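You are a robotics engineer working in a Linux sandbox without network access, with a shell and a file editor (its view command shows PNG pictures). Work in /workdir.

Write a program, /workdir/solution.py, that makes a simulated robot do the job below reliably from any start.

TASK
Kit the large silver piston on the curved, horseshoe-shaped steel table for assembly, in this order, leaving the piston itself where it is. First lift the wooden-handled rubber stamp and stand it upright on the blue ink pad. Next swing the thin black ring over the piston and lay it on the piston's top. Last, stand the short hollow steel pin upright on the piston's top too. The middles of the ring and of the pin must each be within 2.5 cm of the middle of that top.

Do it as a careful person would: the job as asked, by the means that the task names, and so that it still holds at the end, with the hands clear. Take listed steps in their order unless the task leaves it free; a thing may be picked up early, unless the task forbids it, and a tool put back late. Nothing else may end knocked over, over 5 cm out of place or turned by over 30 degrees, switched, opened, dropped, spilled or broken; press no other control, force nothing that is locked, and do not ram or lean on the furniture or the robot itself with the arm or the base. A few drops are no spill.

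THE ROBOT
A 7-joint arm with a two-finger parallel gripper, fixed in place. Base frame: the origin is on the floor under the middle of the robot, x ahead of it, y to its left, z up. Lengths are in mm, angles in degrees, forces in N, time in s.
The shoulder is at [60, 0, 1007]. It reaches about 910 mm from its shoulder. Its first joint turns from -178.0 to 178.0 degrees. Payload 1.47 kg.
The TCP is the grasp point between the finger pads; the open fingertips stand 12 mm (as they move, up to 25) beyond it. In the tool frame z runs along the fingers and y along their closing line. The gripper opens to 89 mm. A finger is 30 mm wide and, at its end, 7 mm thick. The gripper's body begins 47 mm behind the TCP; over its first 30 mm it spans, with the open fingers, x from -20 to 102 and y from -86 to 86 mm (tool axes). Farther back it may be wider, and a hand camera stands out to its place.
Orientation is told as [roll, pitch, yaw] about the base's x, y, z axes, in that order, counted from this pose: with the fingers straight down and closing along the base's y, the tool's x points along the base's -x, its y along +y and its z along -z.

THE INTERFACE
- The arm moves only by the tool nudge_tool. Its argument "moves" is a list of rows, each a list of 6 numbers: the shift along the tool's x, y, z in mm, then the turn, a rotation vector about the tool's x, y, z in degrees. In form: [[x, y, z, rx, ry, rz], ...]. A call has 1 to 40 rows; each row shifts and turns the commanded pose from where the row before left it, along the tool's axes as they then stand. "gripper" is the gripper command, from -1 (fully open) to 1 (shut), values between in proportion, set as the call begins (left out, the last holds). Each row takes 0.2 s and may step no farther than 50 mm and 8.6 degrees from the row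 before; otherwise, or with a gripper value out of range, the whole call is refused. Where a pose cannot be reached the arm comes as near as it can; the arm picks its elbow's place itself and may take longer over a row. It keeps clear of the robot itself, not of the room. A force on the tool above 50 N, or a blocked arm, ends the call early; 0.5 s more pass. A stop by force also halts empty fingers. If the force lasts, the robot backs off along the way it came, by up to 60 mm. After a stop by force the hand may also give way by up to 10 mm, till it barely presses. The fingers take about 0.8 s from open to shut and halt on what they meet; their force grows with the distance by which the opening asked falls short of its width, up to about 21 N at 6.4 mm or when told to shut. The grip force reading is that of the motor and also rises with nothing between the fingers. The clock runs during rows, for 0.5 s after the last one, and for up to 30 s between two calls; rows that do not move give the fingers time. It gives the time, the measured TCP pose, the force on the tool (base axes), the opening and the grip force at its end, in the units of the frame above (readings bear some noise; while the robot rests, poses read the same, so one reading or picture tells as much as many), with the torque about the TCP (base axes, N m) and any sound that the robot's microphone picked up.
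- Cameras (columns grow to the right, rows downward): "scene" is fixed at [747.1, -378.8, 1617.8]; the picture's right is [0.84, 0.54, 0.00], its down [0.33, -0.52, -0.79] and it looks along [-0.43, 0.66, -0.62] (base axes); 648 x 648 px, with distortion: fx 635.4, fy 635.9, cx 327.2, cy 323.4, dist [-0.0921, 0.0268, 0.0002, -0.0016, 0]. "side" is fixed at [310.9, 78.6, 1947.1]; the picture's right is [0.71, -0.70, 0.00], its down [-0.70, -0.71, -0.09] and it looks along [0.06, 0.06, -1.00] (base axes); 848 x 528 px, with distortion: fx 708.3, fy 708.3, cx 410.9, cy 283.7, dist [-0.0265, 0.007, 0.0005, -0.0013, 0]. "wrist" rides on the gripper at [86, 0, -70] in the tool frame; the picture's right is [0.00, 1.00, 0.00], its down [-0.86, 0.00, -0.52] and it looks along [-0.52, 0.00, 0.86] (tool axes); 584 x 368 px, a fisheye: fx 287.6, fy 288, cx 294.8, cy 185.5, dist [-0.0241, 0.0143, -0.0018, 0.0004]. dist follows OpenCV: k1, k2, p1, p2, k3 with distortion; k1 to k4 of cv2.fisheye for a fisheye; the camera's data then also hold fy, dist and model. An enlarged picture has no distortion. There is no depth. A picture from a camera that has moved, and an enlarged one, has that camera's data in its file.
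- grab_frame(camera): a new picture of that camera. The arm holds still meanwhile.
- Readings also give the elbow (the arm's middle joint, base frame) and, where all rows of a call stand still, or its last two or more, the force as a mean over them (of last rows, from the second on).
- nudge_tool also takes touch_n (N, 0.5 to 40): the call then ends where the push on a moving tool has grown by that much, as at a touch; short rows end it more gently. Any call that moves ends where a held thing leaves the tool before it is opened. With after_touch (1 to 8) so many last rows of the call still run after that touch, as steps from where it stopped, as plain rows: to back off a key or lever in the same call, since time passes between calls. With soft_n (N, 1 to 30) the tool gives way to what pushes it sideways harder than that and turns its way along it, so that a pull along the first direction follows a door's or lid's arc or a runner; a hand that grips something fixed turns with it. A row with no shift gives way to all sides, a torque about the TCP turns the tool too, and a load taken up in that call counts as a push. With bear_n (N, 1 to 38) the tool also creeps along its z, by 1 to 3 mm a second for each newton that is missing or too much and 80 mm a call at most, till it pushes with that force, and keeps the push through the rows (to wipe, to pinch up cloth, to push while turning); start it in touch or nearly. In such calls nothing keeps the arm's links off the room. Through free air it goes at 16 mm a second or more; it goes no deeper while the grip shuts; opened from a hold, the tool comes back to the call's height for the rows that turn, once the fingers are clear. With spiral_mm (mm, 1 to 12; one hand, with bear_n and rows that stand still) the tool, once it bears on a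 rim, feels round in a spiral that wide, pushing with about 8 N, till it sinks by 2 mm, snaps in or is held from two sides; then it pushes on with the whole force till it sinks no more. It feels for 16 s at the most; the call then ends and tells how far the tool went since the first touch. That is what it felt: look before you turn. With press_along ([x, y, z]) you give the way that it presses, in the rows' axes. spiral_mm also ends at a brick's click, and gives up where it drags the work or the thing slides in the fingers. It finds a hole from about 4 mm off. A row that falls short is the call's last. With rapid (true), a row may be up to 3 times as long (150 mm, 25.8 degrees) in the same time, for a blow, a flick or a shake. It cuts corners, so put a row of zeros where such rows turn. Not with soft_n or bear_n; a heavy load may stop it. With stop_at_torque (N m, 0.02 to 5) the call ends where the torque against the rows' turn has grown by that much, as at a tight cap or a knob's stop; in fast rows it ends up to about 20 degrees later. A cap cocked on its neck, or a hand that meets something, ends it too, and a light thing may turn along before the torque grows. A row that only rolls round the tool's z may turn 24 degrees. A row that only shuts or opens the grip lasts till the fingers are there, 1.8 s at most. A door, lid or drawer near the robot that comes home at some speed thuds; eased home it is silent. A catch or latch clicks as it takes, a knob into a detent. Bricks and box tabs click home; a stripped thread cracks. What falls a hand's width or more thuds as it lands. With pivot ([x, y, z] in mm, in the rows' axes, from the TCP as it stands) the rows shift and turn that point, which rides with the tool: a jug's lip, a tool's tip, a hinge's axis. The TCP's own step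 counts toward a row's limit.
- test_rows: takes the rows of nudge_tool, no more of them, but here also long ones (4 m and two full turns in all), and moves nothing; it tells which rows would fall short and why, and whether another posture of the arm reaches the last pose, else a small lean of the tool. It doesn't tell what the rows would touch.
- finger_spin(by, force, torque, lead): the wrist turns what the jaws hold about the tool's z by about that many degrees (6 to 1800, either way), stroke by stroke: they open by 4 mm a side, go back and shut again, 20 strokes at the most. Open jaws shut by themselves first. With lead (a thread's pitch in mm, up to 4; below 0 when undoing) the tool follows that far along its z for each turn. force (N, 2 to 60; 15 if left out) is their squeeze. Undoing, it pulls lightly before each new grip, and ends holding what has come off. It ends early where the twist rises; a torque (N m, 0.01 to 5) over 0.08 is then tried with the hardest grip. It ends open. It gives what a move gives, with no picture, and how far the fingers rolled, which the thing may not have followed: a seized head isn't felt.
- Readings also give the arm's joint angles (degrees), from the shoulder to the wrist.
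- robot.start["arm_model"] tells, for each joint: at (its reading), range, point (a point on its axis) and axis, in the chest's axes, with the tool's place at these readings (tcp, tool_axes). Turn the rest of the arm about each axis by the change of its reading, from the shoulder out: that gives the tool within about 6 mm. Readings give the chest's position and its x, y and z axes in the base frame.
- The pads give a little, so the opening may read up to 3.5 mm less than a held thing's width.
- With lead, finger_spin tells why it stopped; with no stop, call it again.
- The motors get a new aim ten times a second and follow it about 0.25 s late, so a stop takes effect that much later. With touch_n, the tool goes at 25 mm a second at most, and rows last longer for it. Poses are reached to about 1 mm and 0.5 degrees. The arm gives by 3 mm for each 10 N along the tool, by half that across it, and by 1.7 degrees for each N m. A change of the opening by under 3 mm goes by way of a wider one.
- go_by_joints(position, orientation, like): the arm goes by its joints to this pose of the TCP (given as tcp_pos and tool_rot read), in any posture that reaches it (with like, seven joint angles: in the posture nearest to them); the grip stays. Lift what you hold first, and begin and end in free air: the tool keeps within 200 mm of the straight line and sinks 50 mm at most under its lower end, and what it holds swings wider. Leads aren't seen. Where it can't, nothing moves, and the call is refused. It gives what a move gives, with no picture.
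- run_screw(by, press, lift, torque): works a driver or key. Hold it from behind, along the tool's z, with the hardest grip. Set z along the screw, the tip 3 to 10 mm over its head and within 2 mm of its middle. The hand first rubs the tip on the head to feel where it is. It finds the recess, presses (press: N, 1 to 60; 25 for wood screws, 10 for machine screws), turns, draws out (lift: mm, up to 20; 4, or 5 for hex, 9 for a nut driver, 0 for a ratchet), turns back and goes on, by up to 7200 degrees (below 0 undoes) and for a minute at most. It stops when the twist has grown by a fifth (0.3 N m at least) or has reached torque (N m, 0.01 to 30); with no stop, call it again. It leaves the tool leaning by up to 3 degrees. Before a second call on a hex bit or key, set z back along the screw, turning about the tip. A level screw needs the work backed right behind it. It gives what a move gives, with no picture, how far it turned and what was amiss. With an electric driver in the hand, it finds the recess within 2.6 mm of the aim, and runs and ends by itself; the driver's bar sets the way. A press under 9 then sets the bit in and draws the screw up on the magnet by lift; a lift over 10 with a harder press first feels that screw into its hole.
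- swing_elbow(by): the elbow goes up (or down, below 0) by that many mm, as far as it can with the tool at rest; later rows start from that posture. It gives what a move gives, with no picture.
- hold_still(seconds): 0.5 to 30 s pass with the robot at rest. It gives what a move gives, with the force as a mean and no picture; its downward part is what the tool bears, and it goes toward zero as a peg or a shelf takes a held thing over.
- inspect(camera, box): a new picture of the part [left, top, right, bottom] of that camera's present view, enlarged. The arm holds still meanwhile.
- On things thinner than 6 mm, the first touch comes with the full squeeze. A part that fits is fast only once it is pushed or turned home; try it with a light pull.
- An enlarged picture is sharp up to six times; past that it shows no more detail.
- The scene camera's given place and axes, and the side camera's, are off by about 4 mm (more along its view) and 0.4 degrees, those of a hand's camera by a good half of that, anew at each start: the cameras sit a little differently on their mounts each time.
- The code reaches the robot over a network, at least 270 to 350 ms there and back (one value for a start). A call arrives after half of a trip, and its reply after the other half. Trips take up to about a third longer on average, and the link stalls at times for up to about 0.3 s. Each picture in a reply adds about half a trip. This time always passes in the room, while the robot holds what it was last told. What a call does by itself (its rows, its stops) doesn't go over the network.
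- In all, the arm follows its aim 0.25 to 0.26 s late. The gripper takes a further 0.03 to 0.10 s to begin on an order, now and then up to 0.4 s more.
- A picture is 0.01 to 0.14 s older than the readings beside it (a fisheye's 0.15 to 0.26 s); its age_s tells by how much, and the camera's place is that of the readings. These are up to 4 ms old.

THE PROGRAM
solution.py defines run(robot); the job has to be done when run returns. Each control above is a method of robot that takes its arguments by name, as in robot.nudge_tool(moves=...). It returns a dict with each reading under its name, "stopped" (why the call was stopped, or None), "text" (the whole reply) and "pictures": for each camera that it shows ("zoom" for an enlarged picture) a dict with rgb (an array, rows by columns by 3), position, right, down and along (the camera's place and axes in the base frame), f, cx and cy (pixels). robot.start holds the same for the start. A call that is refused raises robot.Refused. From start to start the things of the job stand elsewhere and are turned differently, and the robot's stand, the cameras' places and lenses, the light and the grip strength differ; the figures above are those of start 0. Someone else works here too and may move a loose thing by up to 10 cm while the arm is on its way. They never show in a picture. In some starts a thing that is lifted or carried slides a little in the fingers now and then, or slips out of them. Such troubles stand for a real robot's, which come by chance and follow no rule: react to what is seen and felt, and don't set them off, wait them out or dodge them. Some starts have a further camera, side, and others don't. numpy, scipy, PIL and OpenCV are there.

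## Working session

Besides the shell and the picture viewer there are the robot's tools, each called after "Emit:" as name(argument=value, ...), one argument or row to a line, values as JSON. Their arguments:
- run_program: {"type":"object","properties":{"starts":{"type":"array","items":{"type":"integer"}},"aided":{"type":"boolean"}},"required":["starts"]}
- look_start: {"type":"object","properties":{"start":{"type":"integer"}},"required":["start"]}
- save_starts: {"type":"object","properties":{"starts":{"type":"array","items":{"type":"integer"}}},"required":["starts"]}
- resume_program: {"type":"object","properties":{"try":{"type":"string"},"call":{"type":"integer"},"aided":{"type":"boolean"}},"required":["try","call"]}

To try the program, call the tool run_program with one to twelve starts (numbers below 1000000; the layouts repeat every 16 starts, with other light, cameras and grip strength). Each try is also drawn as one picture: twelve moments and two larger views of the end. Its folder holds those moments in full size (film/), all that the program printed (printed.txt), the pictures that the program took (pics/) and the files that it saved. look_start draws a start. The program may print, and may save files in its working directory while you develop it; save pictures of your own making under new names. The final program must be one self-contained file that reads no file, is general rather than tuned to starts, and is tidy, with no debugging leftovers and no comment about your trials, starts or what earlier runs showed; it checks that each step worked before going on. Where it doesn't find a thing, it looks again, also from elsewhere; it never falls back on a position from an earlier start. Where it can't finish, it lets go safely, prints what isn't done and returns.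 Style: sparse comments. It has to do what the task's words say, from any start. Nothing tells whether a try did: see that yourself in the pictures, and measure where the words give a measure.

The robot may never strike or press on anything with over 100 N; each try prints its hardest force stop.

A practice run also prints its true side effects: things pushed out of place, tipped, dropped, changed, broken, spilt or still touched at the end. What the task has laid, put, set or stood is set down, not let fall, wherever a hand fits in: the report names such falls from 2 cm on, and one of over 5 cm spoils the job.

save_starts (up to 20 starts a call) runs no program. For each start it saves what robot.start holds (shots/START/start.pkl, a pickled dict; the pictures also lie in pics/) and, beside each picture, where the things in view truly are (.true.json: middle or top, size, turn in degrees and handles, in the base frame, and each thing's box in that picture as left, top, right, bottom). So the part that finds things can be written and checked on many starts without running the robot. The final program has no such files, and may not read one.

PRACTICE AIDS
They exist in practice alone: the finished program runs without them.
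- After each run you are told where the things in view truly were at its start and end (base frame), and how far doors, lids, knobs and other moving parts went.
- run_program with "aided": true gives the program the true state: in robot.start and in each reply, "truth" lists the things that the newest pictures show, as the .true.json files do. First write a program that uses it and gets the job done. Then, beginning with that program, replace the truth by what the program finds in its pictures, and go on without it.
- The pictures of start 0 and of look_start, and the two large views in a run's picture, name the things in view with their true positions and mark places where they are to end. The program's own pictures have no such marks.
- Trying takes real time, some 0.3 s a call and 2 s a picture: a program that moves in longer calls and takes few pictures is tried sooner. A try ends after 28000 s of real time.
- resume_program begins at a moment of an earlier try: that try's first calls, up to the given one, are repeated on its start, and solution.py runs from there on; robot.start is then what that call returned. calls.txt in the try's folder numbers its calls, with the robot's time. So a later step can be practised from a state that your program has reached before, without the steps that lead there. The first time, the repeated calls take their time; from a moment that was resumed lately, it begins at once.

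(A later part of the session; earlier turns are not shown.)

View /workdir/view/t.png

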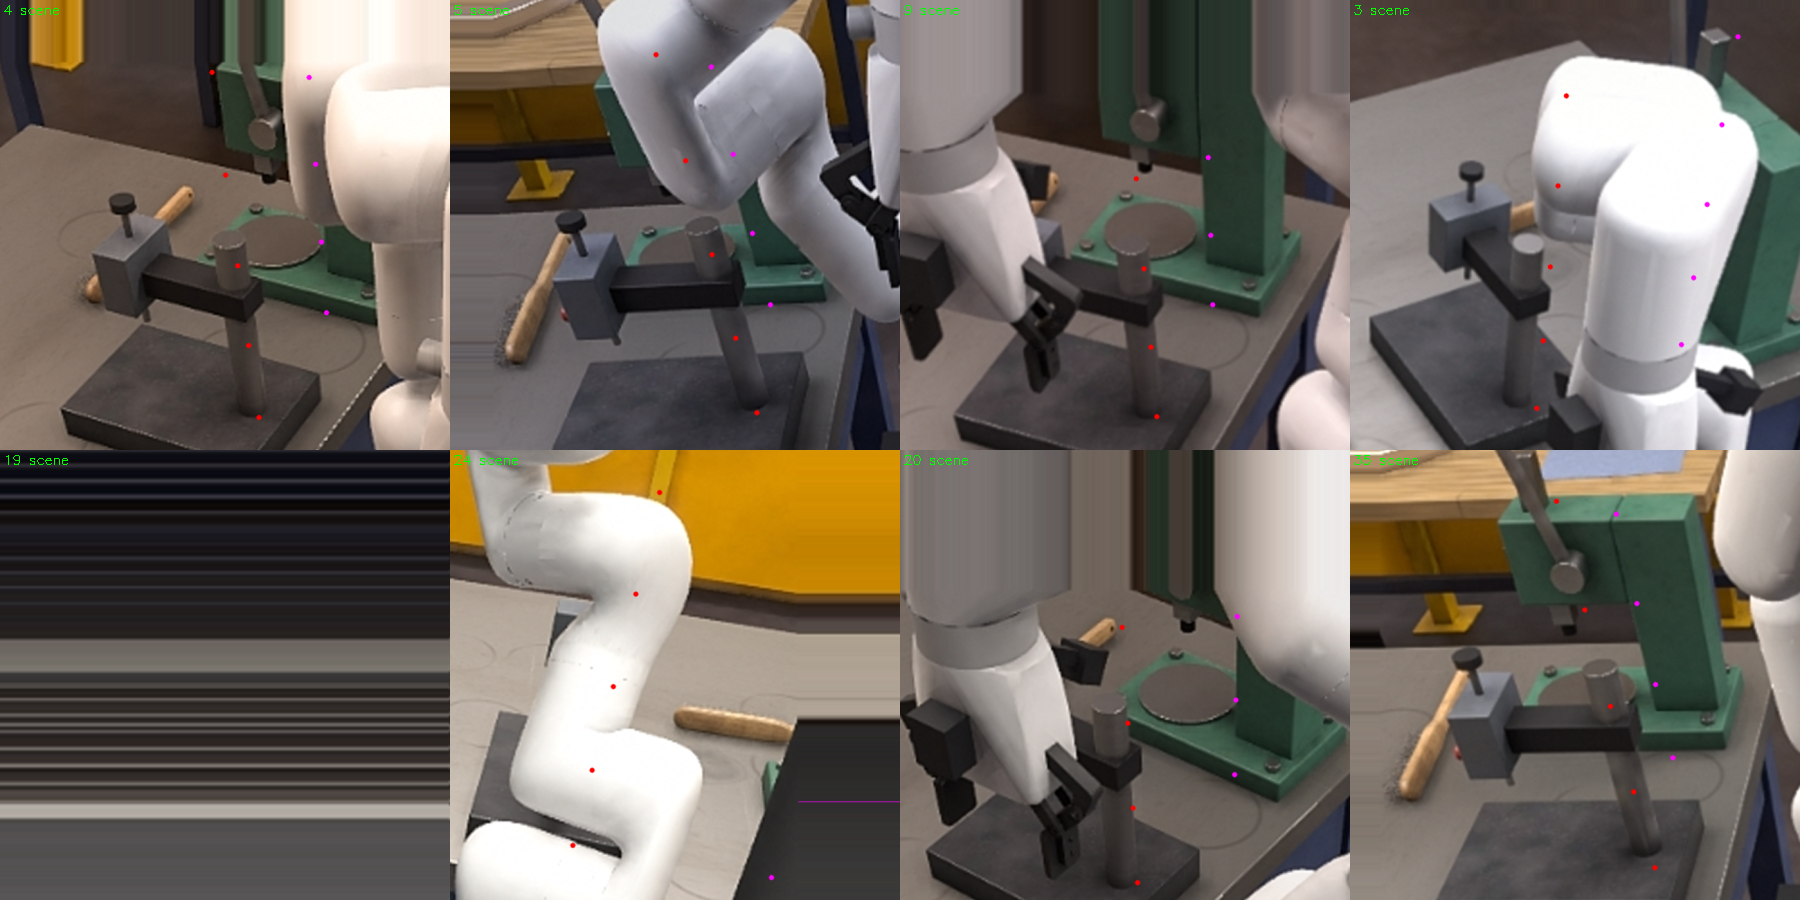

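```bash
cd /workdir && wc -l dev/core.py && sed -n 1,420p dev/core.py
```

```text
778 dev/core.py
"""Kits the large piston: the stamp onto the ink pad, then the ring and the pin onto the piston's top."""
from dataclasses import dataclass, replace
from itertools import product

import cv2
import numpy as np
from scipy.spatial.transform import Rotation

STEPS = (('stamp', 'pad'), ('ring', 'piston'), ('pin', 'piston'))


class Setback(Exception):
    """An attempt failed, and another may work."""


class Stuck(Exception):
    """The job cannot go on."""


# ---------------------------------------------------------------- things

def turn(axes, degrees):
    return Rotation.from_euler(axes, degrees, degrees=True).as_matrix()


def wrap(degrees, period=360):
    return (degrees + period / 2) % period - period / 2


def apart(a, b):
    return np.linalg.norm(a[:2] - b[:2])


def lathe(*profile):
    a = np.linspace(0, 2 * np.pi, 40, endpoint=False)
    return np.vstack([np.c_[r * np.cos(a), r * np.sin(a), np.full(len(a), z)] for r, z in profile])


def block(length, width, *heights):
    steps = np.linspace(-0.5, 0.5, 7)
    return np.array(list(product(length * steps, width * steps, heights)))


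# Convex parts from the foot up, each with or without the thing's tint.
PARTS = {
    'piston': [(lathe((61.3, 125)), 0), (lathe((37.8, 125)), 0)],
    'pad': [(block(89, 59, 1, 12), 0), (block(79, 49, 13), 1)],
    'ring': [(lathe((36.5, 2)), 1), (lathe((33, 2)), 0)],
    'pin': [(lathe((10.3, 0), (10.3, 30), (10.3, 60)), 0), (lathe((10.3, 60)), 1), (lathe((6.6, 60)), 0)],
    'bolt': [(lathe((20, 0), (20, 16)), 0), (lathe((20, 16)), 0), (lathe((6, 16)), 0)],
    'stamp': [(block(53, 29, 4, 20), 1), (block(52, 28, 20), 1), (lathe((7, 20), (7.5, 44)), 1),
              (lathe((9, 44), (14.3, 52), (14.3, 56), (12.5, 66), (9, 70)), 1)],
}
TINT = {'pad': 'blue', 'ring': 'dark', 'pin': 'light', 'stamp': 'wood'}
# Ways to rest: the turn from upright, the place of a mark on the thing's axis, its height, the period of the yaw.
RESTS = {
    'piston': {'up': (np.eye(3), 125, 125, 0)},
    'pad': {'up': (np.eye(3), 13, 13, 180)},
    'ring': {'up': (np.eye(3), 2, 2, 0)},
    'bolt': {'up': (np.eye(3), 16, 16, 0)},
    'pin': {'up': (np.eye(3), 60, 60, 0), 'side': (turn('y', 90), 30, 11, 180)},
    'stamp': {'up': (np.eye(3), 56, 56, 180), 'side': (turn('zy', [90, 91]), 56, 14.5, 360),
              'end': (turn('y', 104), 56, 14.5, 360)},
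}
# The least match at which a close look counts as having seen the thing.
SURE = {'piston': 0.4, 'pad': 0.45, 'ring': 0.5, 'bolt': 0.5, 'pin': 0.52, 'stamp': 0.58}
# The height and half size of the surfaces that can carry a thing.
TOPS = {'pad': (13, np.array([45, 30])), 'piston': (123, 62)}
# The width between the fingers, and the place on the axis to grasp when upright and when lying.
GRIPS = {'stamp': (28, 54, 62), 'ring': (75, 2, 2), 'pin': (22, 50, 45)}


@dataclass
class Thing:
    kind: str
    xy: np.ndarray
    floor: float
    yaw: float = 0.0
    rest: str = 'up'
    score: float = 0.0

    @property
    def mark(self):
        return np.array([*self.xy, self.floor + RESTS[self.kind][self.rest][2]])

    @property
    def axes(self):
        return turn('z', self.yaw) @ RESTS[self.kind][self.rest][0]

    @property
    def yaws(self):
        return np.arange(0, RESTS[self.kind][self.rest][3] or 1, 15)

    @property
    def top(self):
        return self.floor + TOPS[self.kind][0]

    @property
    def sure(self):
        return self.score >= SURE[self.kind]

    def at(self, points):
        return (np.asarray(points) - [0, 0, RESTS[self.kind][self.rest][1]]) @ self.axes.T + self.mark

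    def parts(self):
        return [(self.at(points), tint) for points, tint in PARTS[self.kind] if self.rest == 'up' or np.ptp(points[:, 2])]

    def outline(self):
        return np.vstack([points for points, _ in self.parts()])

    def cloud(self):
        """Points that fill the room which the thing takes up."""
        foot = np.array([*self.xy, self.floor])
        points = np.vstack([foot + (self.outline() - foot) * [a, a, b] for a in (1, 0.4) for b in (1, 0.8, 0.6, 0.4, 0.2)])
        return points[np.unique(np.round(points / 5), axis=0, return_index=True)[1]]

    def covers(self, xy):
        offset, half = ((xy - self.xy) @ self.axes[:2, :2]), TOPS[self.kind][1]
        return np.all(np.abs(offset) < half) if self.kind == 'pad' else np.linalg.norm(offset) < half


# ---------------------------------------------------------------- vision

class View:
    def __init__(self, picture, hidden=()):
        self.cam = picture
        self.eye = np.asarray(picture['position'], float)
        self.axes = np.array([picture['right'], picture['down'], picture['along']], float)
        self.blurred = {0: np.log(np.asarray(picture['rgb'], np.float32) + 10)}
        self.grey = self.blurred[0].mean(2)
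        warmth = self.blurred[0][..., 0] - self.blurred[0][..., 2]
        self.cast = float(np.median(warmth[self.grey >= min(np.log(30), np.median(self.grey))]))
        self.valid = np.ones(self.grey.shape, np.uint8)
        for points in hidden:
            cv2.fillConvexPoly(self.valid, cv2.convexHull(np.clip(self.project(points), -5000, 5000).astype(np.int32)), 0)

    def project(self, points):
        cam = self.cam
        x, y, z = np.moveaxis((np.asarray(points) - self.eye) @ self.axes.T, -1, 0)
        k = cam.get('dist', np.zeros(5))
        r = np.hypot(x, y) + 1e-9
        if cam.get('model') == 'fisheye':
            angle = np.arctan2(r, z)
            scale = angle * np.polyval([*k[::-1], 1], angle * angle) / r
            a, b = x * scale, y * scale
        else:
            depth = np.maximum(z, r / 2)
            x, y = x / depth, y / depth
            r2 = x * x + y * y
            scale = np.polyval([k[4], k[1], k[0], 1], r2)
            a = x * scale + 2 * k[2] * x * y + k[3] * (r2 + 2 * x * x)
            b = y * scale + 2 * k[3] * x * y + k[2] * (r2 + 2 * y * y)
        return np.stack([cam['cx'] + cam['f'] * a, cam['cy'] + cam.get('fy', cam['f']) * b], -1).astype(np.float32)

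    def steep(self, point, degrees):
        return self.eye[2] - point[2] > np.cos(np.radians(degrees)) * np.linalg.norm(self.eye - point)

    def shows(self, thing):
        uv = self.project(thing.outline()[None])
        return self.steep(thing.mark, 52) and cv2.remap(self.valid, uv, None, cv2.INTER_NEAREST).mean() > 0.85

    def plan(self, centre, n, step, tint):
        """Edge directions, tint, edge strength and visibility on a level square, n steps round centre."""
        grid = np.arange(-n, n + 1) * step
        x, y = np.meshgrid(grid + centre[0], grid + centre[1])
        uv = self.project(np.dstack([x, y, np.full_like(x, centre[2])]))
        seen = cv2.erode(cv2.remap(self.valid, uv, None, cv2.INTER_NEAREST), np.ones((5, 5), np.uint8)) > 0
        if not seen.any():
            return None
        pixels = int(step * self.cam['f'] / np.linalg.norm(self.eye - centre) + 0.3)
        pixels *= pixels > 1
        if pixels not in self.blurred:
            self.blurred[pixels] = cv2.GaussianBlur(self.blurred[0], (0, 0), 0.4 * pixels)
        image = cv2.remap(self.blurred[pixels], uv, None, cv2.INTER_CUBIC, borderMode=cv2.BORDER_REPLICATE)
        if tint in ('dark', 'light'):
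            kernel = np.ones((2 * int(4.5 / step) + 1,) * 2, np.uint8)
            colour = cv2.morphologyEx(image.mean(2), cv2.MORPH_BLACKHAT if tint == 'dark' else cv2.MORPH_TOPHAT, kernel) - 0.05
        else:
            colour = (image[..., 0] - image[..., 2] - self.cast) * (1 if tint == 'wood' else -1) - 0.15
        edges = edge_field(image, seen)
        plan = np.dstack([edges, np.clip(colour / 0.25, 0, 1), np.linalg.norm(edges, axis=2), seen])
        return (plan * seen[..., None]).astype(np.float32)


def edge_field(image, seen=None):
    """Gradient direction at twice its angle, so of either sign; of length 1 on clear edges."""
    image = cv2.GaussianBlur(image, (0, 0), 0.8)
    gx = np.atleast_3d(cv2.Sobel(image, cv2.CV_32F, 1, 0, scale=1 / 8))
    gy = np.atleast_3d(cv2.Sobel(image, cv2.CV_32F, 0, 1, scale=1 / 8))
    xx, yy, xy = (gx * gx).mean(2), (gy * gy).mean(2), (gx * gy).mean(2)
    noise = 0.25 ** 2 if seen is None else max(0.012 ** 2, 6 * np.percentile((xx + yy)[seen], 25))
    return np.dstack([xx - yy, 2 * xy]) / (xx + yy + noise)[..., None]


def sketch(thing, eye, step, alone):
    """The template of a thing as seen from eye, on the level plane through its mark; if alone, with a calm surround."""
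    mark, shapes = thing.mark, []
    for points, tint in thing.parts():
        points = eye + (points - eye) * (eye[2] - mark[2]) / np.maximum(eye[2] - points[:, 2:], 5)
        shapes.append(((points[:, :2] - mark[:2]) / step, tint))
    near, far = int(2 + 3 / step), int(3 + 10 / step)
    n = int(max(np.abs(points).max() for points, _ in shapes)) + far + 2
    image, colour = np.zeros((2, 6 * n + 3, 6 * n + 3), np.float32)
    for level, (points, tint) in enumerate(shapes):
        outline = cv2.convexHull(np.round(((points + n) * 3 + 1) * 16).astype(np.int32))
        cv2.fillConvexPoly(image, outline, level + 1, shift=4)
        cv2.fillConvexPoly(colour, outline, tint, shift=4)
    image, colour = (cv2.resize(a, (2 * n + 1,) * 2, interpolation=cv2.INTER_AREA) for a in (image, colour))
    edges = edge_field(image)
    edges /= np.linalg.norm(edges, axis=2).sum()
    away = cv2.distanceTransform(((colour if thing.kind == 'ring' else image) == 0).astype(np.uint8), cv2.DIST_L2, 3)
    halo = (away > near) & (away <= far)
    halo = alone * halo / halo.sum()
    share = 1
    if colour.any():
        colour, share = 0.4 * (colour / colour.sum() - halo), 0.6
    return np.dstack([share * edges, colour, -0.6 * share * halo, np.linalg.norm(edges, axis=2)]).astype(np.float32)


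def fit(views, thing, reach, step, twists):
    """The best match of the thing in the views, within reach of where it is thought to be."""
    turned = [replace(thing, yaw=thing.yaw + twist) for twist in (twists if len(thing.yaws) > 1 else [0])]
    m = int(reach / step)
    total = np.zeros((len(turned), 2 * m + 1, 2 * m + 1), np.float32)
    for view in views:
        if not view.steep(thing.mark, 70):
            continue
        templates = [sketch(t, view.eye, step, reach > 15) for t in turned]
        n = max(len(template) for template in templates) // 2
        plan = view.plan(thing.mark, m + n, step, TINT.get(thing.kind))
        for k, template in enumerate(templates if plan is not None else []):
            part = slice(n - len(template) // 2, len(plan) - n + len(template) // 2)
            match, sight = (cv2.matchTemplate(plan[part, part, c].copy(), template[..., c].copy(), cv2.TM_CCORR)
                            for c in (slice(4), 4))
            scores = np.maximum(match, 0) / np.maximum(sight, 0.6)
            total[k] += (cv2.dilate(scores, np.ones((5, 5), np.uint8)) if len(views) > 1 else scores) ** 2
    k, row, col = np.unravel_index(total.argmax(), total.shape)
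    return replace(turned[k], xy=thing.xy + (np.array([col, row]) - m) * step, score=float(np.sqrt(total[k, row, col])))


def refine(view, thing):
    rough = fit([view], thing, 15, 1.2, range(-12, 13, 6))
    return fit([view], rough, 4, 0.6, (-3, 0, 3))


def best(things):
    return max(things, key=lambda thing: thing.score)


def black_all_round(view, ring):
    """Tells the ring from the chamfer of the piston's recess, which is as wide but only dark in parts."""
    points = ring.at(lathe(*[(r, 2) for r in range(28, 44)])).reshape(16, -1, 3)
    grey = cv2.remap(view.grey, view.project(points), None, cv2.INTER_LINEAR)
    return np.percentile(np.minimum(grey[0], grey[-1]) - grey[3:-3].min(0), 28) > 0.58


# ---------------------------------------------------------------- arm

DOWN = np.diag([-1.0, 1.0, -1.0])
OPEN = 88.9


def tip(width):
    """How far the fingertips stand beyond the grasp point."""
    return np.sqrt(55 ** 2 - (35.5 - (OPEN - min(width, OPEN)) / 2) ** 2) - 30


def hand(width):
    """Boxes (low and high corner) round the fingers, then round the body and the camera, in tool axes."""
    a, t = width / 2, tip(width)
    finger = np.array([[[-15, a, t - 14], [15, a + 8, t]], [[-15, a, t - 40], [15, a + 18, t - 14]],
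                       [[-18, a - 8, -80], [18, a + 43, t - 40]]])
    body = [[[-22, -50, -150], [110, 50, -47]], [[-65, -50, -280], [50, 50, -82]]]
    return np.concatenate([finger, np.sort(finger * [1, -1, 1], axis=1), body])


def corners(box):
    return np.array(list(product(*np.transpose(box))))


def frame(pose):
    """The tool's axes in a pose: x, y, z, the heading of the camera's side and the fingers' lean toward it."""
    return turn('yz', [pose[4], pose[3] + 180]) @ DOWN


def raised(pose, by):
    return pose + [0, 0, by, 0, 0]


def line(start, goal, step):
    n = max(1, np.linalg.norm((goal - start)[:3]) / step, np.linalg.norm((goal - start)[3:]) / np.clip(step / 3, 3, 8))
    return list(np.linspace(start, goal, int(np.ceil(n)) + 1)[1:])


def clearance(pose, boxes, points):
    local = ((points - pose[:3]) @ frame(pose))[:, None]
    outside = np.maximum(np.maximum(boxes[:, 0] - local, local - boxes[:, 1]), 0)
    return np.sqrt((outside ** 2).sum(2).min(initial=1e6))


class Arm:
    def __init__(self, robot):
        self.robot = robot
        self.model = {key: np.array(value, float) for key, value in robot.start['arm_model'].items()}
        self.chest = np.array(robot.start['chest axes']).T, np.array(robot.start['chest position'])
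        self.shoulder = self.chest[0] @ self.model['point'][1] + self.chest[1]
        self.note(robot.start)

    def note(self, reply):
        self.axes = turn('xyz', reply['tool_rot']) @ DOWN
        self.width = reply['grip_width']
        outward = self.bearing(reply['tcp_pos'])
        heading, lean = np.degrees([np.arctan2(self.axes[1, 0], self.axes[0, 0]), np.arcsin(self.axes[2, 0])])
        self.pose = np.array([*reply['tcp_pos'], outward + wrap(heading - outward), lean])
        return reply

    def bearing(self, xy):
        return np.degrees(np.arctan2(xy[1] - self.shoulder[1], xy[0] - self.shoulder[0]))

    def chain(self, joints):
        """The joints' points and axes, and the tool's place and axes, at these joint angles."""
        model, (rotation, shift) = self.model, self.chest
        turns = Rotation.from_rotvec(model['axis'] * np.radians(joints - model['at'])[:, None]).as_matrix()
        points, axes = [], []
        for point, axis, turned in zip(model['point'], model['axis'], turns):
            points.append(rotation @ point + shift)
            axes.append(rotation @ axis)
            rotation, shift = rotation @ turned, shift + rotation @ (point - turned @ point)
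        return np.array(points), np.array(axes), rotation @ model['tcp'] + shift, rotation @ model['tool_axes'].T

    def posture(self, pose):
        """Joint angles for the pose with the elbow on top, or None if it cannot be reached with some to spare."""
        outward, goal = self.bearing(pose), frame(pose)
        joints = np.array([outward, -20, 0, 100, 0, 100, outward - pose[3]])
        for _ in range(30):
            points, axes, place, tool = self.chain(joints)
            error = np.r_[pose[:3] - place, 200 * Rotation.from_matrix(goal @ tool.T).as_rotvec()]
            if np.linalg.norm(error) < 0.5:
                low, high = self.model['range'].T
                spare = np.minimum(joints - low, high - joints) - [8, 8, 0, 8, 8, 8, 22]
                return joints if spare.min() > 0 and joints[3] > 46 and abs(joints[5]) > 15 else None
            jacobian = np.c_[np.cross(axes, place - points), 200 * axes].T * [1, 1, 0, 1, 1, 1, 1]
            change = np.degrees(jacobian.T @ np.linalg.solve(jacobian @ jacobian.T + 100 * np.eye(6), error))
            joints = joints + change / max(1, np.abs(change).max() / 25)
        return None

    def follow(self, poses, **options):
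        """Goes through the poses; tells whether a touch ended that."""
        for first in range(0, len(poses), 40):
            rows, place, axes = [], self.pose[:3], self.axes
            for pose in poses[first:first + 40]:
                rotation = Rotation.from_matrix(axes.T @ frame(pose)).as_rotvec(degrees=True)
                rows.append(np.r_[axes.T @ (pose[:3] - place), rotation].tolist())
                place, axes = pose[:3], frame(pose)
            reply = self.note(self.robot.nudge_tool(moves=rows, **options))
            if reply['stopped'] and 'as much as was asked' in reply['stopped']:
                return True
            if reply['stopped'] or np.linalg.norm(self.pose[:3] - place) > 12:
                raise Setback(reply['stopped'] or 'the arm fell short')
        return False

    def move(self, goal, step, **options):
        return self.follow(line(self.pose, goal, step), **options)

    def fly(self, goal):
        joints = self.posture(goal)
        orientation = Rotation.from_matrix(frame(goal) @ DOWN).as_euler('xyz', degrees=True)
        try:
            reply = self.note(self.robot.go_by_joints(position=goal[:3].tolist(), orientation=orientation.tolist(),
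                                                      like=joints.tolist()))
        except self.robot.Refused:
            return self.move(goal, 35)
        if reply['stopped']:
            raise Setback(reply['stopped'])

    def grip(self, width):
        self.note(self.robot.nudge_tool(moves=[[0] * 6] * 4, gripper=float(1 - 2 * min(width, OPEN) / OPEN)))


# ---------------------------------------------------------------- job

NEAR, CRUISE = 112, 285


@dataclass
class Load:
    thing: Thing
    grasp: np.ndarray
    swing: float

    def held(self, points):
        """Points of the thing where it rested, in tool axes."""
        return (points - self.grasp[:3]) @ frame(self.grasp)


class Job:
    def __init__(self, robot):
        self.robot = robot
        self.arm = Arm(robot)
        self.things = {}
        self.table = self.load = None
        self.views = [View(picture) for picture in robot.start['pictures'].values()]
        self.set_down, self.done = set(), []
        self.setbacks = 0

    # ---- looking

    def view(self, picture, *others):
        solids = [corners(box + [[-2], [2]]) for box in hand(self.arm.width)[:6]]
        if self.load and self.load.thing.kind != 'ring':
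            solids += [self.load.held(points) for points, _ in self.load.thing.parts()]
        return View(picture, [points @ self.arm.axes.T + self.arm.pose[:3] for points in solids] + list(others))

    def look(self, skip=None):
        """Takes a hand picture and keeps up with the things that it shows."""
        view = self.view(self.robot.grab_frame(camera='wrist')['pictures']['wrist'])
        for kind, thing in self.things.items():
            if kind != skip and thing.floor < self.table + 8 and view.shows(thing):
                seen = refine(view, thing)
                if seen.score < 0.35:
```

```bash
cd /workdir && sed -n 420,1000p dev/core.py; cat dev/footer.py
```

```text
                if seen.score < 0.35:
                    seen = best([seen] + [refine(view, t) for t in self.search([view], kind, thing.xy, 110)[:2]])
                if seen.sure:
                    self.things[kind] = seen
        return view

    def enlarge(self, view, thing):
        height, width = view.grey.shape
        half = min(height / 2 - 1, (np.ptp(thing.outline()[:, 0]) / 2 + 55) * view.cam['f'] / np.linalg.norm(view.eye - thing.mark))
        u, v = np.clip(view.project(thing.mark), half, [width - 1 - half, height - 1 - half])
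        reply = self.robot.inspect(camera='wrist', box=[int(x) for x in (u - half, v - half, u + half, v + half)])
        return self.view(reply['pictures']['zoom'])

    def fixed_views(self):
        cameras = [name for name in self.robot.start['pictures'] if name != 'wrist']
        return [View(self.robot.grab_frame(camera=name)['pictures'][name]) for name in cameras]

    def tiles(self, centre, radius, size):
        count = int(radius / size + 0.5)
        places = [centre + size * np.array(step) for step in product(range(-count, count + 1), repeat=2)]
        return [xy for xy in places if apart(xy, centre) < radius + size * 0.7 and self.in_range(xy, size * 0.7)]

    def in_range(self, xy, slack=0):
        return 150 - slack < apart(xy, self.arm.shoulder) < 740 + slack

    def floor_at(self, xy, kind):
        bases = [self.things[base] for base in TOPS if base in self.things and kind in GRIPS]
        return max([self.table] + [base.top for base in bases if base.covers(xy)])

    def search(self, views, kind, centre, radius):
        """Likely places of a thing, upright or fallen, on the table or on another thing, best first."""
        size = 120 if kind in ('pin', 'stamp') else 240
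        places = [(xy, self.table) for xy in self.tiles(centre, radius, size)]
        places += [(base.xy, base.top) for base in self.things.values()
                   if base.kind in TOPS and kind in GRIPS and apart(base.xy, centre) < radius + 60]
        guesses = [Thing(kind, xy, floor, rest=rest) for xy, floor in places for rest in RESTS[kind]
                   if rest == 'up' or kind in self.things]
        found = [fit(views, guess, size / 2 + 2, 2, guess.yaws) for guess in guesses]
        return sorted((thing for thing in found if self.in_range(thing.xy) and apart(thing.xy, centre) < radius + 30
                       and abs(self.floor_at(thing.xy, kind) - thing.floor) < 5), key=lambda thing: -thing.score)

    def confirm(self, view, guess):
        close = self.enlarge(view, guess)
        thing = refine(close, guess)
        in_recess = thing.kind == 'ring' and thing.floor > self.table + 100 and 'ring' not in self.done
        return thing if thing.sure and (not in_recess or black_all_round(close, thing)) else None

    def find(self, kind):
        """Looks down on where the thing should be, then on the likeliest places in all cameras."""
        guess, tried = self.things.get(kind), []
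        for _ in range(7):
            if guess is None:
                if tried:
                    self.views = self.fixed_views() + self.views[-2:]
                piston = self.things['piston'].xy
                guesses = [thing for thing in self.search(self.views, kind, piston, 700)
                           if abs(wrap(self.arm.bearing(thing.xy) - self.arm.bearing(piston))) < 100
                           and all(apart(thing.xy, xy) > 60 for xy in tried)]
                if not guesses:
                    break
                guess = guesses[0]
            view = self.overlook(guess.xy, kind)
            thing = guess.score and self.confirm(view, guess)
            if not thing:
                rivals = [refine(view, t) for t in self.search([view], kind, guess.xy, 170)[:6]]
                rivals = [t for t in sorted(rivals, key=lambda t: -t.score)[:3] if t.score > 0.35]
                thing = next(filter(None, (self.confirm(view, t) for t in rivals)), None)
            if thing:
                self.things[kind] = thing
                return thing
            tried.append(guess.xy)
            guess = None
        raise Stuck(f'the {kind} was not found')

    def find_piston(self):
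        """Finds the piston that carries the stamp, and the table's height from the size of its top."""
        shoulder, height = self.arm.shoulder, self.arm.pose[2]
        for attempt in range(4):
            pistons = [fit(self.views, Thing('piston', xy, top - 125), 180, 4, [0])
                       for top in np.arange(height - 400, height - 70, 25) for xy in self.tiles(shoulder[:2], 740, 360)]
            pistons = sorted((p for p in pistons if self.in_range(p.xy)), key=lambda p: -p.score)[:24]
            stamps = [Thing('stamp', p.xy, p.top) for p in pistons]
            piston = best(replace(p, score=p.score + 2 * fit(self.views, s, 24, 3, s.yaws).score) for p, s in zip(pistons, stamps))
            self.table = piston.floor
            view = self.overlook(piston.xy + [30 * attempt, -30 * attempt])
            piston = best(fit([view], replace(piston, floor=piston.floor + dz), 70, 2, [0]) for dz in range(-60, 61, 6))
            close = self.enlarge(view, piston)
            ray = (piston.xy - close.eye[:2]) / (piston.mark[2] - close.eye[2])
            piston = best(fit([close], replace(piston, xy=piston.xy + ray * dz, floor=piston.floor + dz), 4, 0.6, [0])
                          for dz in range(-8, 9))
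            stamp = Thing('stamp', piston.xy, piston.top)
            stamp = refine(close, fit([close], stamp, 45, 1.5, stamp.yaws))
            if piston.sure and (stamp.sure or attempt):
                self.table = piston.floor
                self.things.update(piston=piston, stamp=stamp)
                return
            self.views = self.fixed_views() + [view]
        raise Stuck('the piston was not found')

    # ---- moving

    def obstacles(self, skip=None):
        return np.vstack([np.zeros((0, 3))] + [thing.cloud() for kind, thing in self.things.items() if kind != skip])

    def aloft(self, xy, z):
        """A pose over xy with the camera outward, leaning and drawn in as far as the reach demands."""
        inward = (self.arm.shoulder[:2] - xy) / apart(xy, self.arm.shoulder)
        for more in range(0, 60, 2):
            pose = np.array([*xy + inward * max(0, more - 12) * 6, z, self.arm.bearing(xy), min(12 + more, 24)])
            if self.arm.posture(pose) is not None:
                return pose
        raise Stuck('a place is out of reach')

    def overlook(self, xy, skip=None):
        arm = self.arm
        goal = self.aloft(xy, self.table + CRUISE)
        if arm.pose[2] < goal[2] - 15:
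            self.travel(self.aloft(arm.pose[:2], goal[2]))
        if apart(arm.pose, goal) > 25 or abs(arm.pose[3] - goal[3]) > 20:
            arm.fly(goal)
        view = self.look(skip)
        self.views.append(view)
        return view

    def gap(self):
        return 15 if not self.load or self.load.thing.kind == 'ring' else 25

    def travel(self, goal):
        """Goes straight to goal as seen from above, over what is in the way; a load is kept low."""
        start, load, gap = self.arm.pose, self.load, self.gap()
        step = 16 if load else 30
        boxes, points = hand(self.arm.width), self.obstacles()
        if load:
            outline = load.held(load.thing.outline())
            boxes = np.concatenate([boxes, [[outline.min(0), outline.max(0)]]])
        hull = np.vstack([corners(box) for box in boxes])
        path = np.array([start] + line(start, goal, step))
        for i, pose in enumerate(path):
            low = self.table + gap - (hull @ frame(pose)[2]).min()
            low = low if load and 0 < i < len(path) - 1 else max(low, pose[2])
            close = points[np.linalg.norm(points[:, :2] - pose[:2], axis=1) < 260]
            pose[2] = max(low, self.table + CRUISE)
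            while pose[2] > low and (room := clearance(pose, boxes, close) - gap) > 0.5:
                pose[2] = max(low, pose[2] - room)
        index = np.arange(len(path))
        path[:, 2] = (path[:, 2] - step * np.abs(index - index[:, None])).max(1)
        self.arm.follow(line(start, path[0], step) + list(path[1:]) + line(path[-1], goal, step))

    def choose(self, options, width, floor, skip=None):
        """Of the (pose, cost) options, the one with the most room for the hand and the easiest posture."""
        points = self.obstacles(skip)
        points, boxes, rated = points[points[:, 2] > floor + 3], hand(width), []
        favourite = 45 * ((self.setbacks + 1) % 3 - 1)
        for pose, cost in options:
            poses = [raised(pose, by) for by in (0, 25, 50)]
            room = min(clearance(p, boxes, points) for p in poses)
            postures = [self.arm.posture(p) for p in poses[::2]] if room > 2 else [None]
            if all(joints is not None for joints in postures):
                elbow = self.arm.chain(postures[0])[0][3]
                cost += 0.3 * abs(postures[0][6] - favourite) + max(0, apart(elbow, self.arm.shoulder) - 190)
                rated.append((cost - 10 * min(room, 20), pose))
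        if not rated:
            raise Stuck('there is no room for the hand')
        return min(rated, key=lambda entry: entry[0])[1]

    def headings(self, xy):
        return self.arm.bearing(xy) + np.arange(-140, 141, 10)

    # ---- handling

    def opening(self, kind):
        return min(OPEN, GRIPS[kind][0] + 30)

    def grasps(self, thing):
        """Ways to take the thing. A fallen one is taken aslant, so that a quarter turn of the hand stands it up."""
        _, upright, lying = GRIPS[thing.kind]
        reach = tip(self.opening(thing.kind))
        if thing.kind == 'ring':
            return [(np.array([*thing.xy, thing.floor + reach, heading, 0]), 0) for heading in self.headings(thing.xy)]
        if thing.rest == 'up':
            piston = self.things['piston']
            lean = self.aloft(piston.xy, piston.top + NEAR)[4]
            return [(np.array([*thing.at([0, 0, upright]), heading, lean]), 0) for heading in self.headings(thing.xy)]
        options, outward = [], self.arm.bearing(thing.xy)
        for end in [thing] + [replace(thing, yaw=thing.yaw + 180)] * (thing.kind == 'pin'):
            for about, lean in ((0, -30), (180, 55)):
                z = thing.floor + reach * np.cos(np.radians(lean)) + 15 * abs(np.sin(np.radians(lean)))
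                options.append((np.array([*end.at([0, 0, lying])[:2], z, outward + wrap(end.yaw + about - outward), lean]), 0))
        return options

    def pick(self, thing):
        arm, kind, opening = self.arm, thing.kind, self.opening(thing.kind)
        arm.grip(opening)
        grasp = self.choose(self.grasps(thing), opening, thing.floor, kind)
        for _ in range(3):
            self.travel(np.array([*grasp[:2], thing.floor + NEAR, *grasp[3:]]))
            thing = refine(self.look(kind), thing)
            if not thing.sure:
                raise Setback(f'the {kind} has moved')
            self.things[kind] = thing
            options = [(pose, cost + 0.5 * abs(pose[3] - grasp[3])) for pose, cost in self.grasps(thing)]
            grasp = self.choose(options, opening, thing.floor, kind)
            if apart(grasp, arm.pose) < 10 and abs(grasp[3] - arm.pose[3]) < 8:
                break
        else:
            raise Setback(f'the {kind} keeps moving')
        arm.move(np.array([*grasp[:2], arm.pose[2], *grasp[3:]]), 10)
        if arm.move(raised(grasp, 14), 5, touch_n=4):
            raise Setback('a finger met something')
        if kind != 'ring' and thing.rest == 'up':
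            if arm.move(grasp, 4, touch_n=4):
                raise Setback('a finger met something')
        elif not arm.move(raised(grasp, -12), 2, touch_n=2.5) or arm.pose[2] > grasp[2] + 9:
            raise Setback(f'the fingers did not get down beside the {kind}')
        # Squeezed hard, the ring would spring away if it slipped.
        arm.grip(GRIPS[kind][0] - 3 if kind == 'ring' else 0)
        self.set_down.discard(kind)
        swing = 0 if thing.rest == 'up' else -np.copysign(90 + 8 * (thing.rest == 'end'), grasp[4])
        self.load = Load(self.things.pop(kind), np.array([*grasp[:2], arm.pose[2], *grasp[3:]]), swing)
        self.check_grip()
        arm.move(raised(self.load.grasp, self.gap() + 4), 5)
        self.check_grip()

    def holding(self):
        if not self.load:
            return False
        width = GRIPS[self.load.thing.kind][0]
        return -(1.8 if self.load.thing.kind == 'ring' else 8) < self.arm.width - width < 5

    def check_grip(self):
        if not self.holding():
            raise Setback('the grip is lost')

    def standings(self, xy, floor, yaw=None):
        """Poses that stand the load upright at xy, the better the nearer it is turned to yaw."""
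        load = self.load
        foot = load.held(load.thing.at([0, 0, 0]))
        options = []
        for heading, more in product(self.headings(xy), range(0, 16, 3) if load.thing.kind == 'ring' else [0]):
            pose = np.array([0, 0, 0, heading, load.grasp[4] + load.swing + more])
            pose[:3] = [*xy, floor] - frame(pose) @ foot
            askew = 0 if yaw is None else abs(wrap(self.load_yaw(pose) - yaw, 180))
            options.append((pose, 10 * more + 0.7 * askew + 0.1 * abs(heading - self.arm.pose[3])))
        return options

    def load_yaw(self, pose):
        along = frame(pose) @ frame(self.load.grasp).T @ self.load.thing.axes[:, 0]
        return np.degrees(np.arctan2(along[1], along[0]))

    def lower(self, pose, xy, floor):
        """Sets the load down by touch, lets go and rises clear of it."""
        arm, kind = self.arm, self.load.thing.kind
        arm.move(np.array([*pose[:2], arm.pose[2], *pose[3:]]), 8)
        if not arm.move(raised(pose, -8), 2, touch_n=2.5):
            raise Setback(f'the {kind} met nothing to rest on')
        self.check_grip()
        self.things[kind] = Thing(kind, xy, floor, self.load_yaw(pose), score=1)
        self.load = None
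        arm.grip(self.opening(kind))
        arm.move(raised(arm.pose, 45), 10)

    def put_on(self, name):
        kind = self.load.thing.kind
        for _ in range(4):
            base = self.things[name]
            options = self.standings(base.xy, base.top, base.yaw if name == 'pad' else None)
            pose = self.choose(options, self.opening(kind), base.top)
            self.travel(raised(pose, self.gap() + 8))
            self.check_grip()
            view = self.look(name)
            seen = refine(view, base)
            if not seen.sure:
                views = self.fixed_views() + [view]
                self.things[name] = next(iter(self.search(views, name, base.xy, 130)), base)
                if apart(self.things[name].xy, base.xy) > 15:
                    continue
                seen = base
            self.things[name] = seen
            if apart(seen.xy, base.xy) < 10:
                self.lower(pose + [*seen.xy - base.xy, 0, 0, 0], seen.xy, seen.top)
                self.set_down.add(kind)
                return
        raise Setback(f'the {name} keeps moving')

    def stand_on_table(self):
        """Stands the load on a free spot between the places of the things on the table."""
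        thing, points = self.load.thing, self.obstacles()
        spots = [thing.xy + share * (other.xy - thing.xy) for other in self.things.values() for share in (0, 0.2, 0.4, 0.6, 0.8)]
        room = [np.linalg.norm(points[:, :2] - xy, axis=1).min() for xy in spots]
        costs = [0.2 * apart(xy, thing.xy) - min(free, 90) for xy, free in zip(spots, room)]
        spots = [spots[i] for i in np.argsort(costs) if room[i] > 40][:5]
        options = [(pose, cost + 10 * rank) for rank, xy in enumerate(spots) for pose, cost in self.standings(xy, self.table)]
        pose = self.choose(options, self.opening(thing.kind), self.table)
        self.travel(raised(pose, self.gap()))
        self.check_grip()
        self.lower(pose, (pose[:3] + frame(pose) @ self.load.held(thing.at([0, 0, 0])))[:2], self.table)

    def let_go(self):
        """Puts back what is still held and leaves the hand open."""
        arm, load = self.arm, self.load
        if self.holding():
            try:
                self.travel(raised(load.grasp, self.gap()))
                arm.move(raised(load.grasp, -8), 2, touch_n=2.5)
            except Setback:
                if self.holding():
                    arm.move(raised(arm.pose, self.table - arm.pose[2]), 3, touch_n=2.5)
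        if load:
            self.things[load.thing.kind] = replace(load.thing, xy=arm.pose[:2], score=0)
        self.load = None
        arm.grip(max(arm.width + 30, 50))

    def in_place(self, thing, name):
        base = self.things[name]
        return thing.rest == 'up' and abs(thing.floor - base.top) < 5 and apart(thing.xy, base.xy) < 18

    def transfer(self, kind, name):
        for _ in range(9):
            try:
                thing = self.find(kind)
                # In the recess the ring is too low to be gripped again.
                if self.in_place(thing, name) and (kind in self.set_down or kind == 'ring'):
                    return
                self.pick(thing)
                if thing.rest == 'up':
                    self.put_on(name)
                else:
                    self.stand_on_table()
            except Setback:
                self.setbacks += 1
                self.let_go()
        raise Stuck(f'the {kind} could not be put on the {name}')

    def work(self):
        self.find_piston()
        for kind in ('ring', 'pin', 'pad'):
            self.find(kind)
        self.things['bolt'] = best(self.search(self.views, 'bolt', self.things['piston'].xy, 400))
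        for kind, name in STEPS:
            self.transfer(kind, name)
            self.done.append(kind)

    def withdraw(self):
        self.let_go()
        if self.table is not None:
            self.travel(self.aloft(self.arm.pose[:2], self.table + CRUISE + 20))


def run(robot):
    job = Job(robot)
    try:
        job.work()
    except (Stuck, Setback, robot.Refused) as trouble:
        left = ', '.join(f'the {kind} on the {name}' for kind, name in STEPS if kind not in job.done)
        print(f'Not done: {left} ({trouble}).')
    try:
        job.withdraw()
    except (Stuck, Setback, robot.Refused) as trouble:
        print(f'The hand could not be drawn clear ({trouble}).')


import sys as _sys, time as _time, traceback as _tb
def _show(x):
    if isinstance(x, Thing): return f'<{x.kind} {x.rest} {x.xy[0]:.1f},{x.xy[1]:.1f} z{x.floor:.1f} yaw{x.yaw:.0f} s{x.score:.2f}>'
    if isinstance(x, np.ndarray): return str(np.round(x, 1).tolist()) if x.size < 9 else f'arr{x.shape}'
    if isinstance(x, (list, tuple)): return '[' + ', '.join(_show(y) for y in x[:3]) + (f' ..{len(x)}' if len(x) > 3 else '') + ']'
    if isinstance(x, View): return 'view'
    if isinstance(x, float): return f'{x:.1f}'
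    return str(x)[:60]
_OUT = []; _D = [0]
def _trace(owner, name, pre=False):
    f = getattr(owner, name) if not isinstance(owner, dict) else owner[name]
    def g(*a, **k):
        args = ', '.join(_show(x) for x in a if not isinstance(x, (Job, Arm)))
        if pre: _OUT.append(' ' * _D[0] + f'> {name}({args})')
        _D[0] += 1; t = _time.process_time()
        try:
            r = f(*a, **k)
        except Exception as e:
            _OUT.append(' ' * _D[0] + f'!! {name}({args}) {e!r}'[:300]); raise
        finally:
            _D[0] -= 1
        if not pre or r is not None: _OUT.append(' ' * _D[0] + f'{name}({args}) = {_show(r)} {_time.process_time() - t:.1f}s')
        return r
    if isinstance(owner, dict): owner[name] = g
    else: setattr(owner, name, g)
for _n in ('find', 'find_piston', 'pick', 'put_on', 'stand_on_table', 'let_go', 'travel', 'lower', 'drag'):
    if hasattr(Job, _n): _trace(Job, _n, True)
for _n in ('search', 'choose', 'confirm'): _trace(Job, _n)
for _n in ('refine', 'black_all_round'): _trace(globals(), _n)
class _Spy:
    def __init__(s, robot): s.r = robot; s.start = robot.start; s.Refused = robot.Refused; s.n = 0; s.T = {}; s.tcp = np.zeros(3)
    def __getattr__(s, name):
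        def call(**k):
            r = getattr(s.r, name)(**k); s.n += 1
            m = f'#{s.n} {name} ' + ' '.join(f'{a}={len(b) if a == "moves" else _show(b)}' for a, b in k.items() if a not in ('like', 'orientation'))
            if 'tcp_pos' in r:
                s.tcp = np.array(r['tcp_pos'])
                m += f" t{r['t']} {r['tcp_pos']} {r['tool_rot']} F{r['force'][2]} w{r['grip_width']}/{r['finger_force']} j{np.round(r['joint angles']).astype(int).tolist()}"
                m += ''.join(' | ' + l[:70] for l in r['text'].split('\n') if any(w in l for w in ('stopped', 'heard', 'reach', 'leant')))
            _OUT.append(' ' * _D[0] + m)
            for t in r.get('truth', []):
                o = s.T.get(t['name'])
                if 'tilt' in t and 'small' not in t['name'] and (not o or np.abs(np.subtract(o['centre'], t['centre'])).max() > 1.1 or abs(o['tilt'] - t['tilt']) > 1):
                    _OUT.append(f"          TRUE {t['name']} {t['centre']} yaw {t['yaw']} tilt {t['tilt']} rel {_show(t['centre'] - s.tcp)}"); s.T[t['name']] = t
            return r
        return call
_run = run
def run(robot):
    try:
        (globals().get('_custom') or _run)(_Spy(robot))
    except Exception:
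        _OUT.append(_tb.format_exc()); print(_tb.format_exc()[-600:])
    open('out.txt', 'w').write('\n'.join(_OUT) + '\n')
    print('cpu', round(_time.process_time()), [l.strip()[:90] for l in _OUT if '!!' in l and ('pick(' in l or 'put_on(' in l or 'stand_on' in l or 'find' in l)])
```

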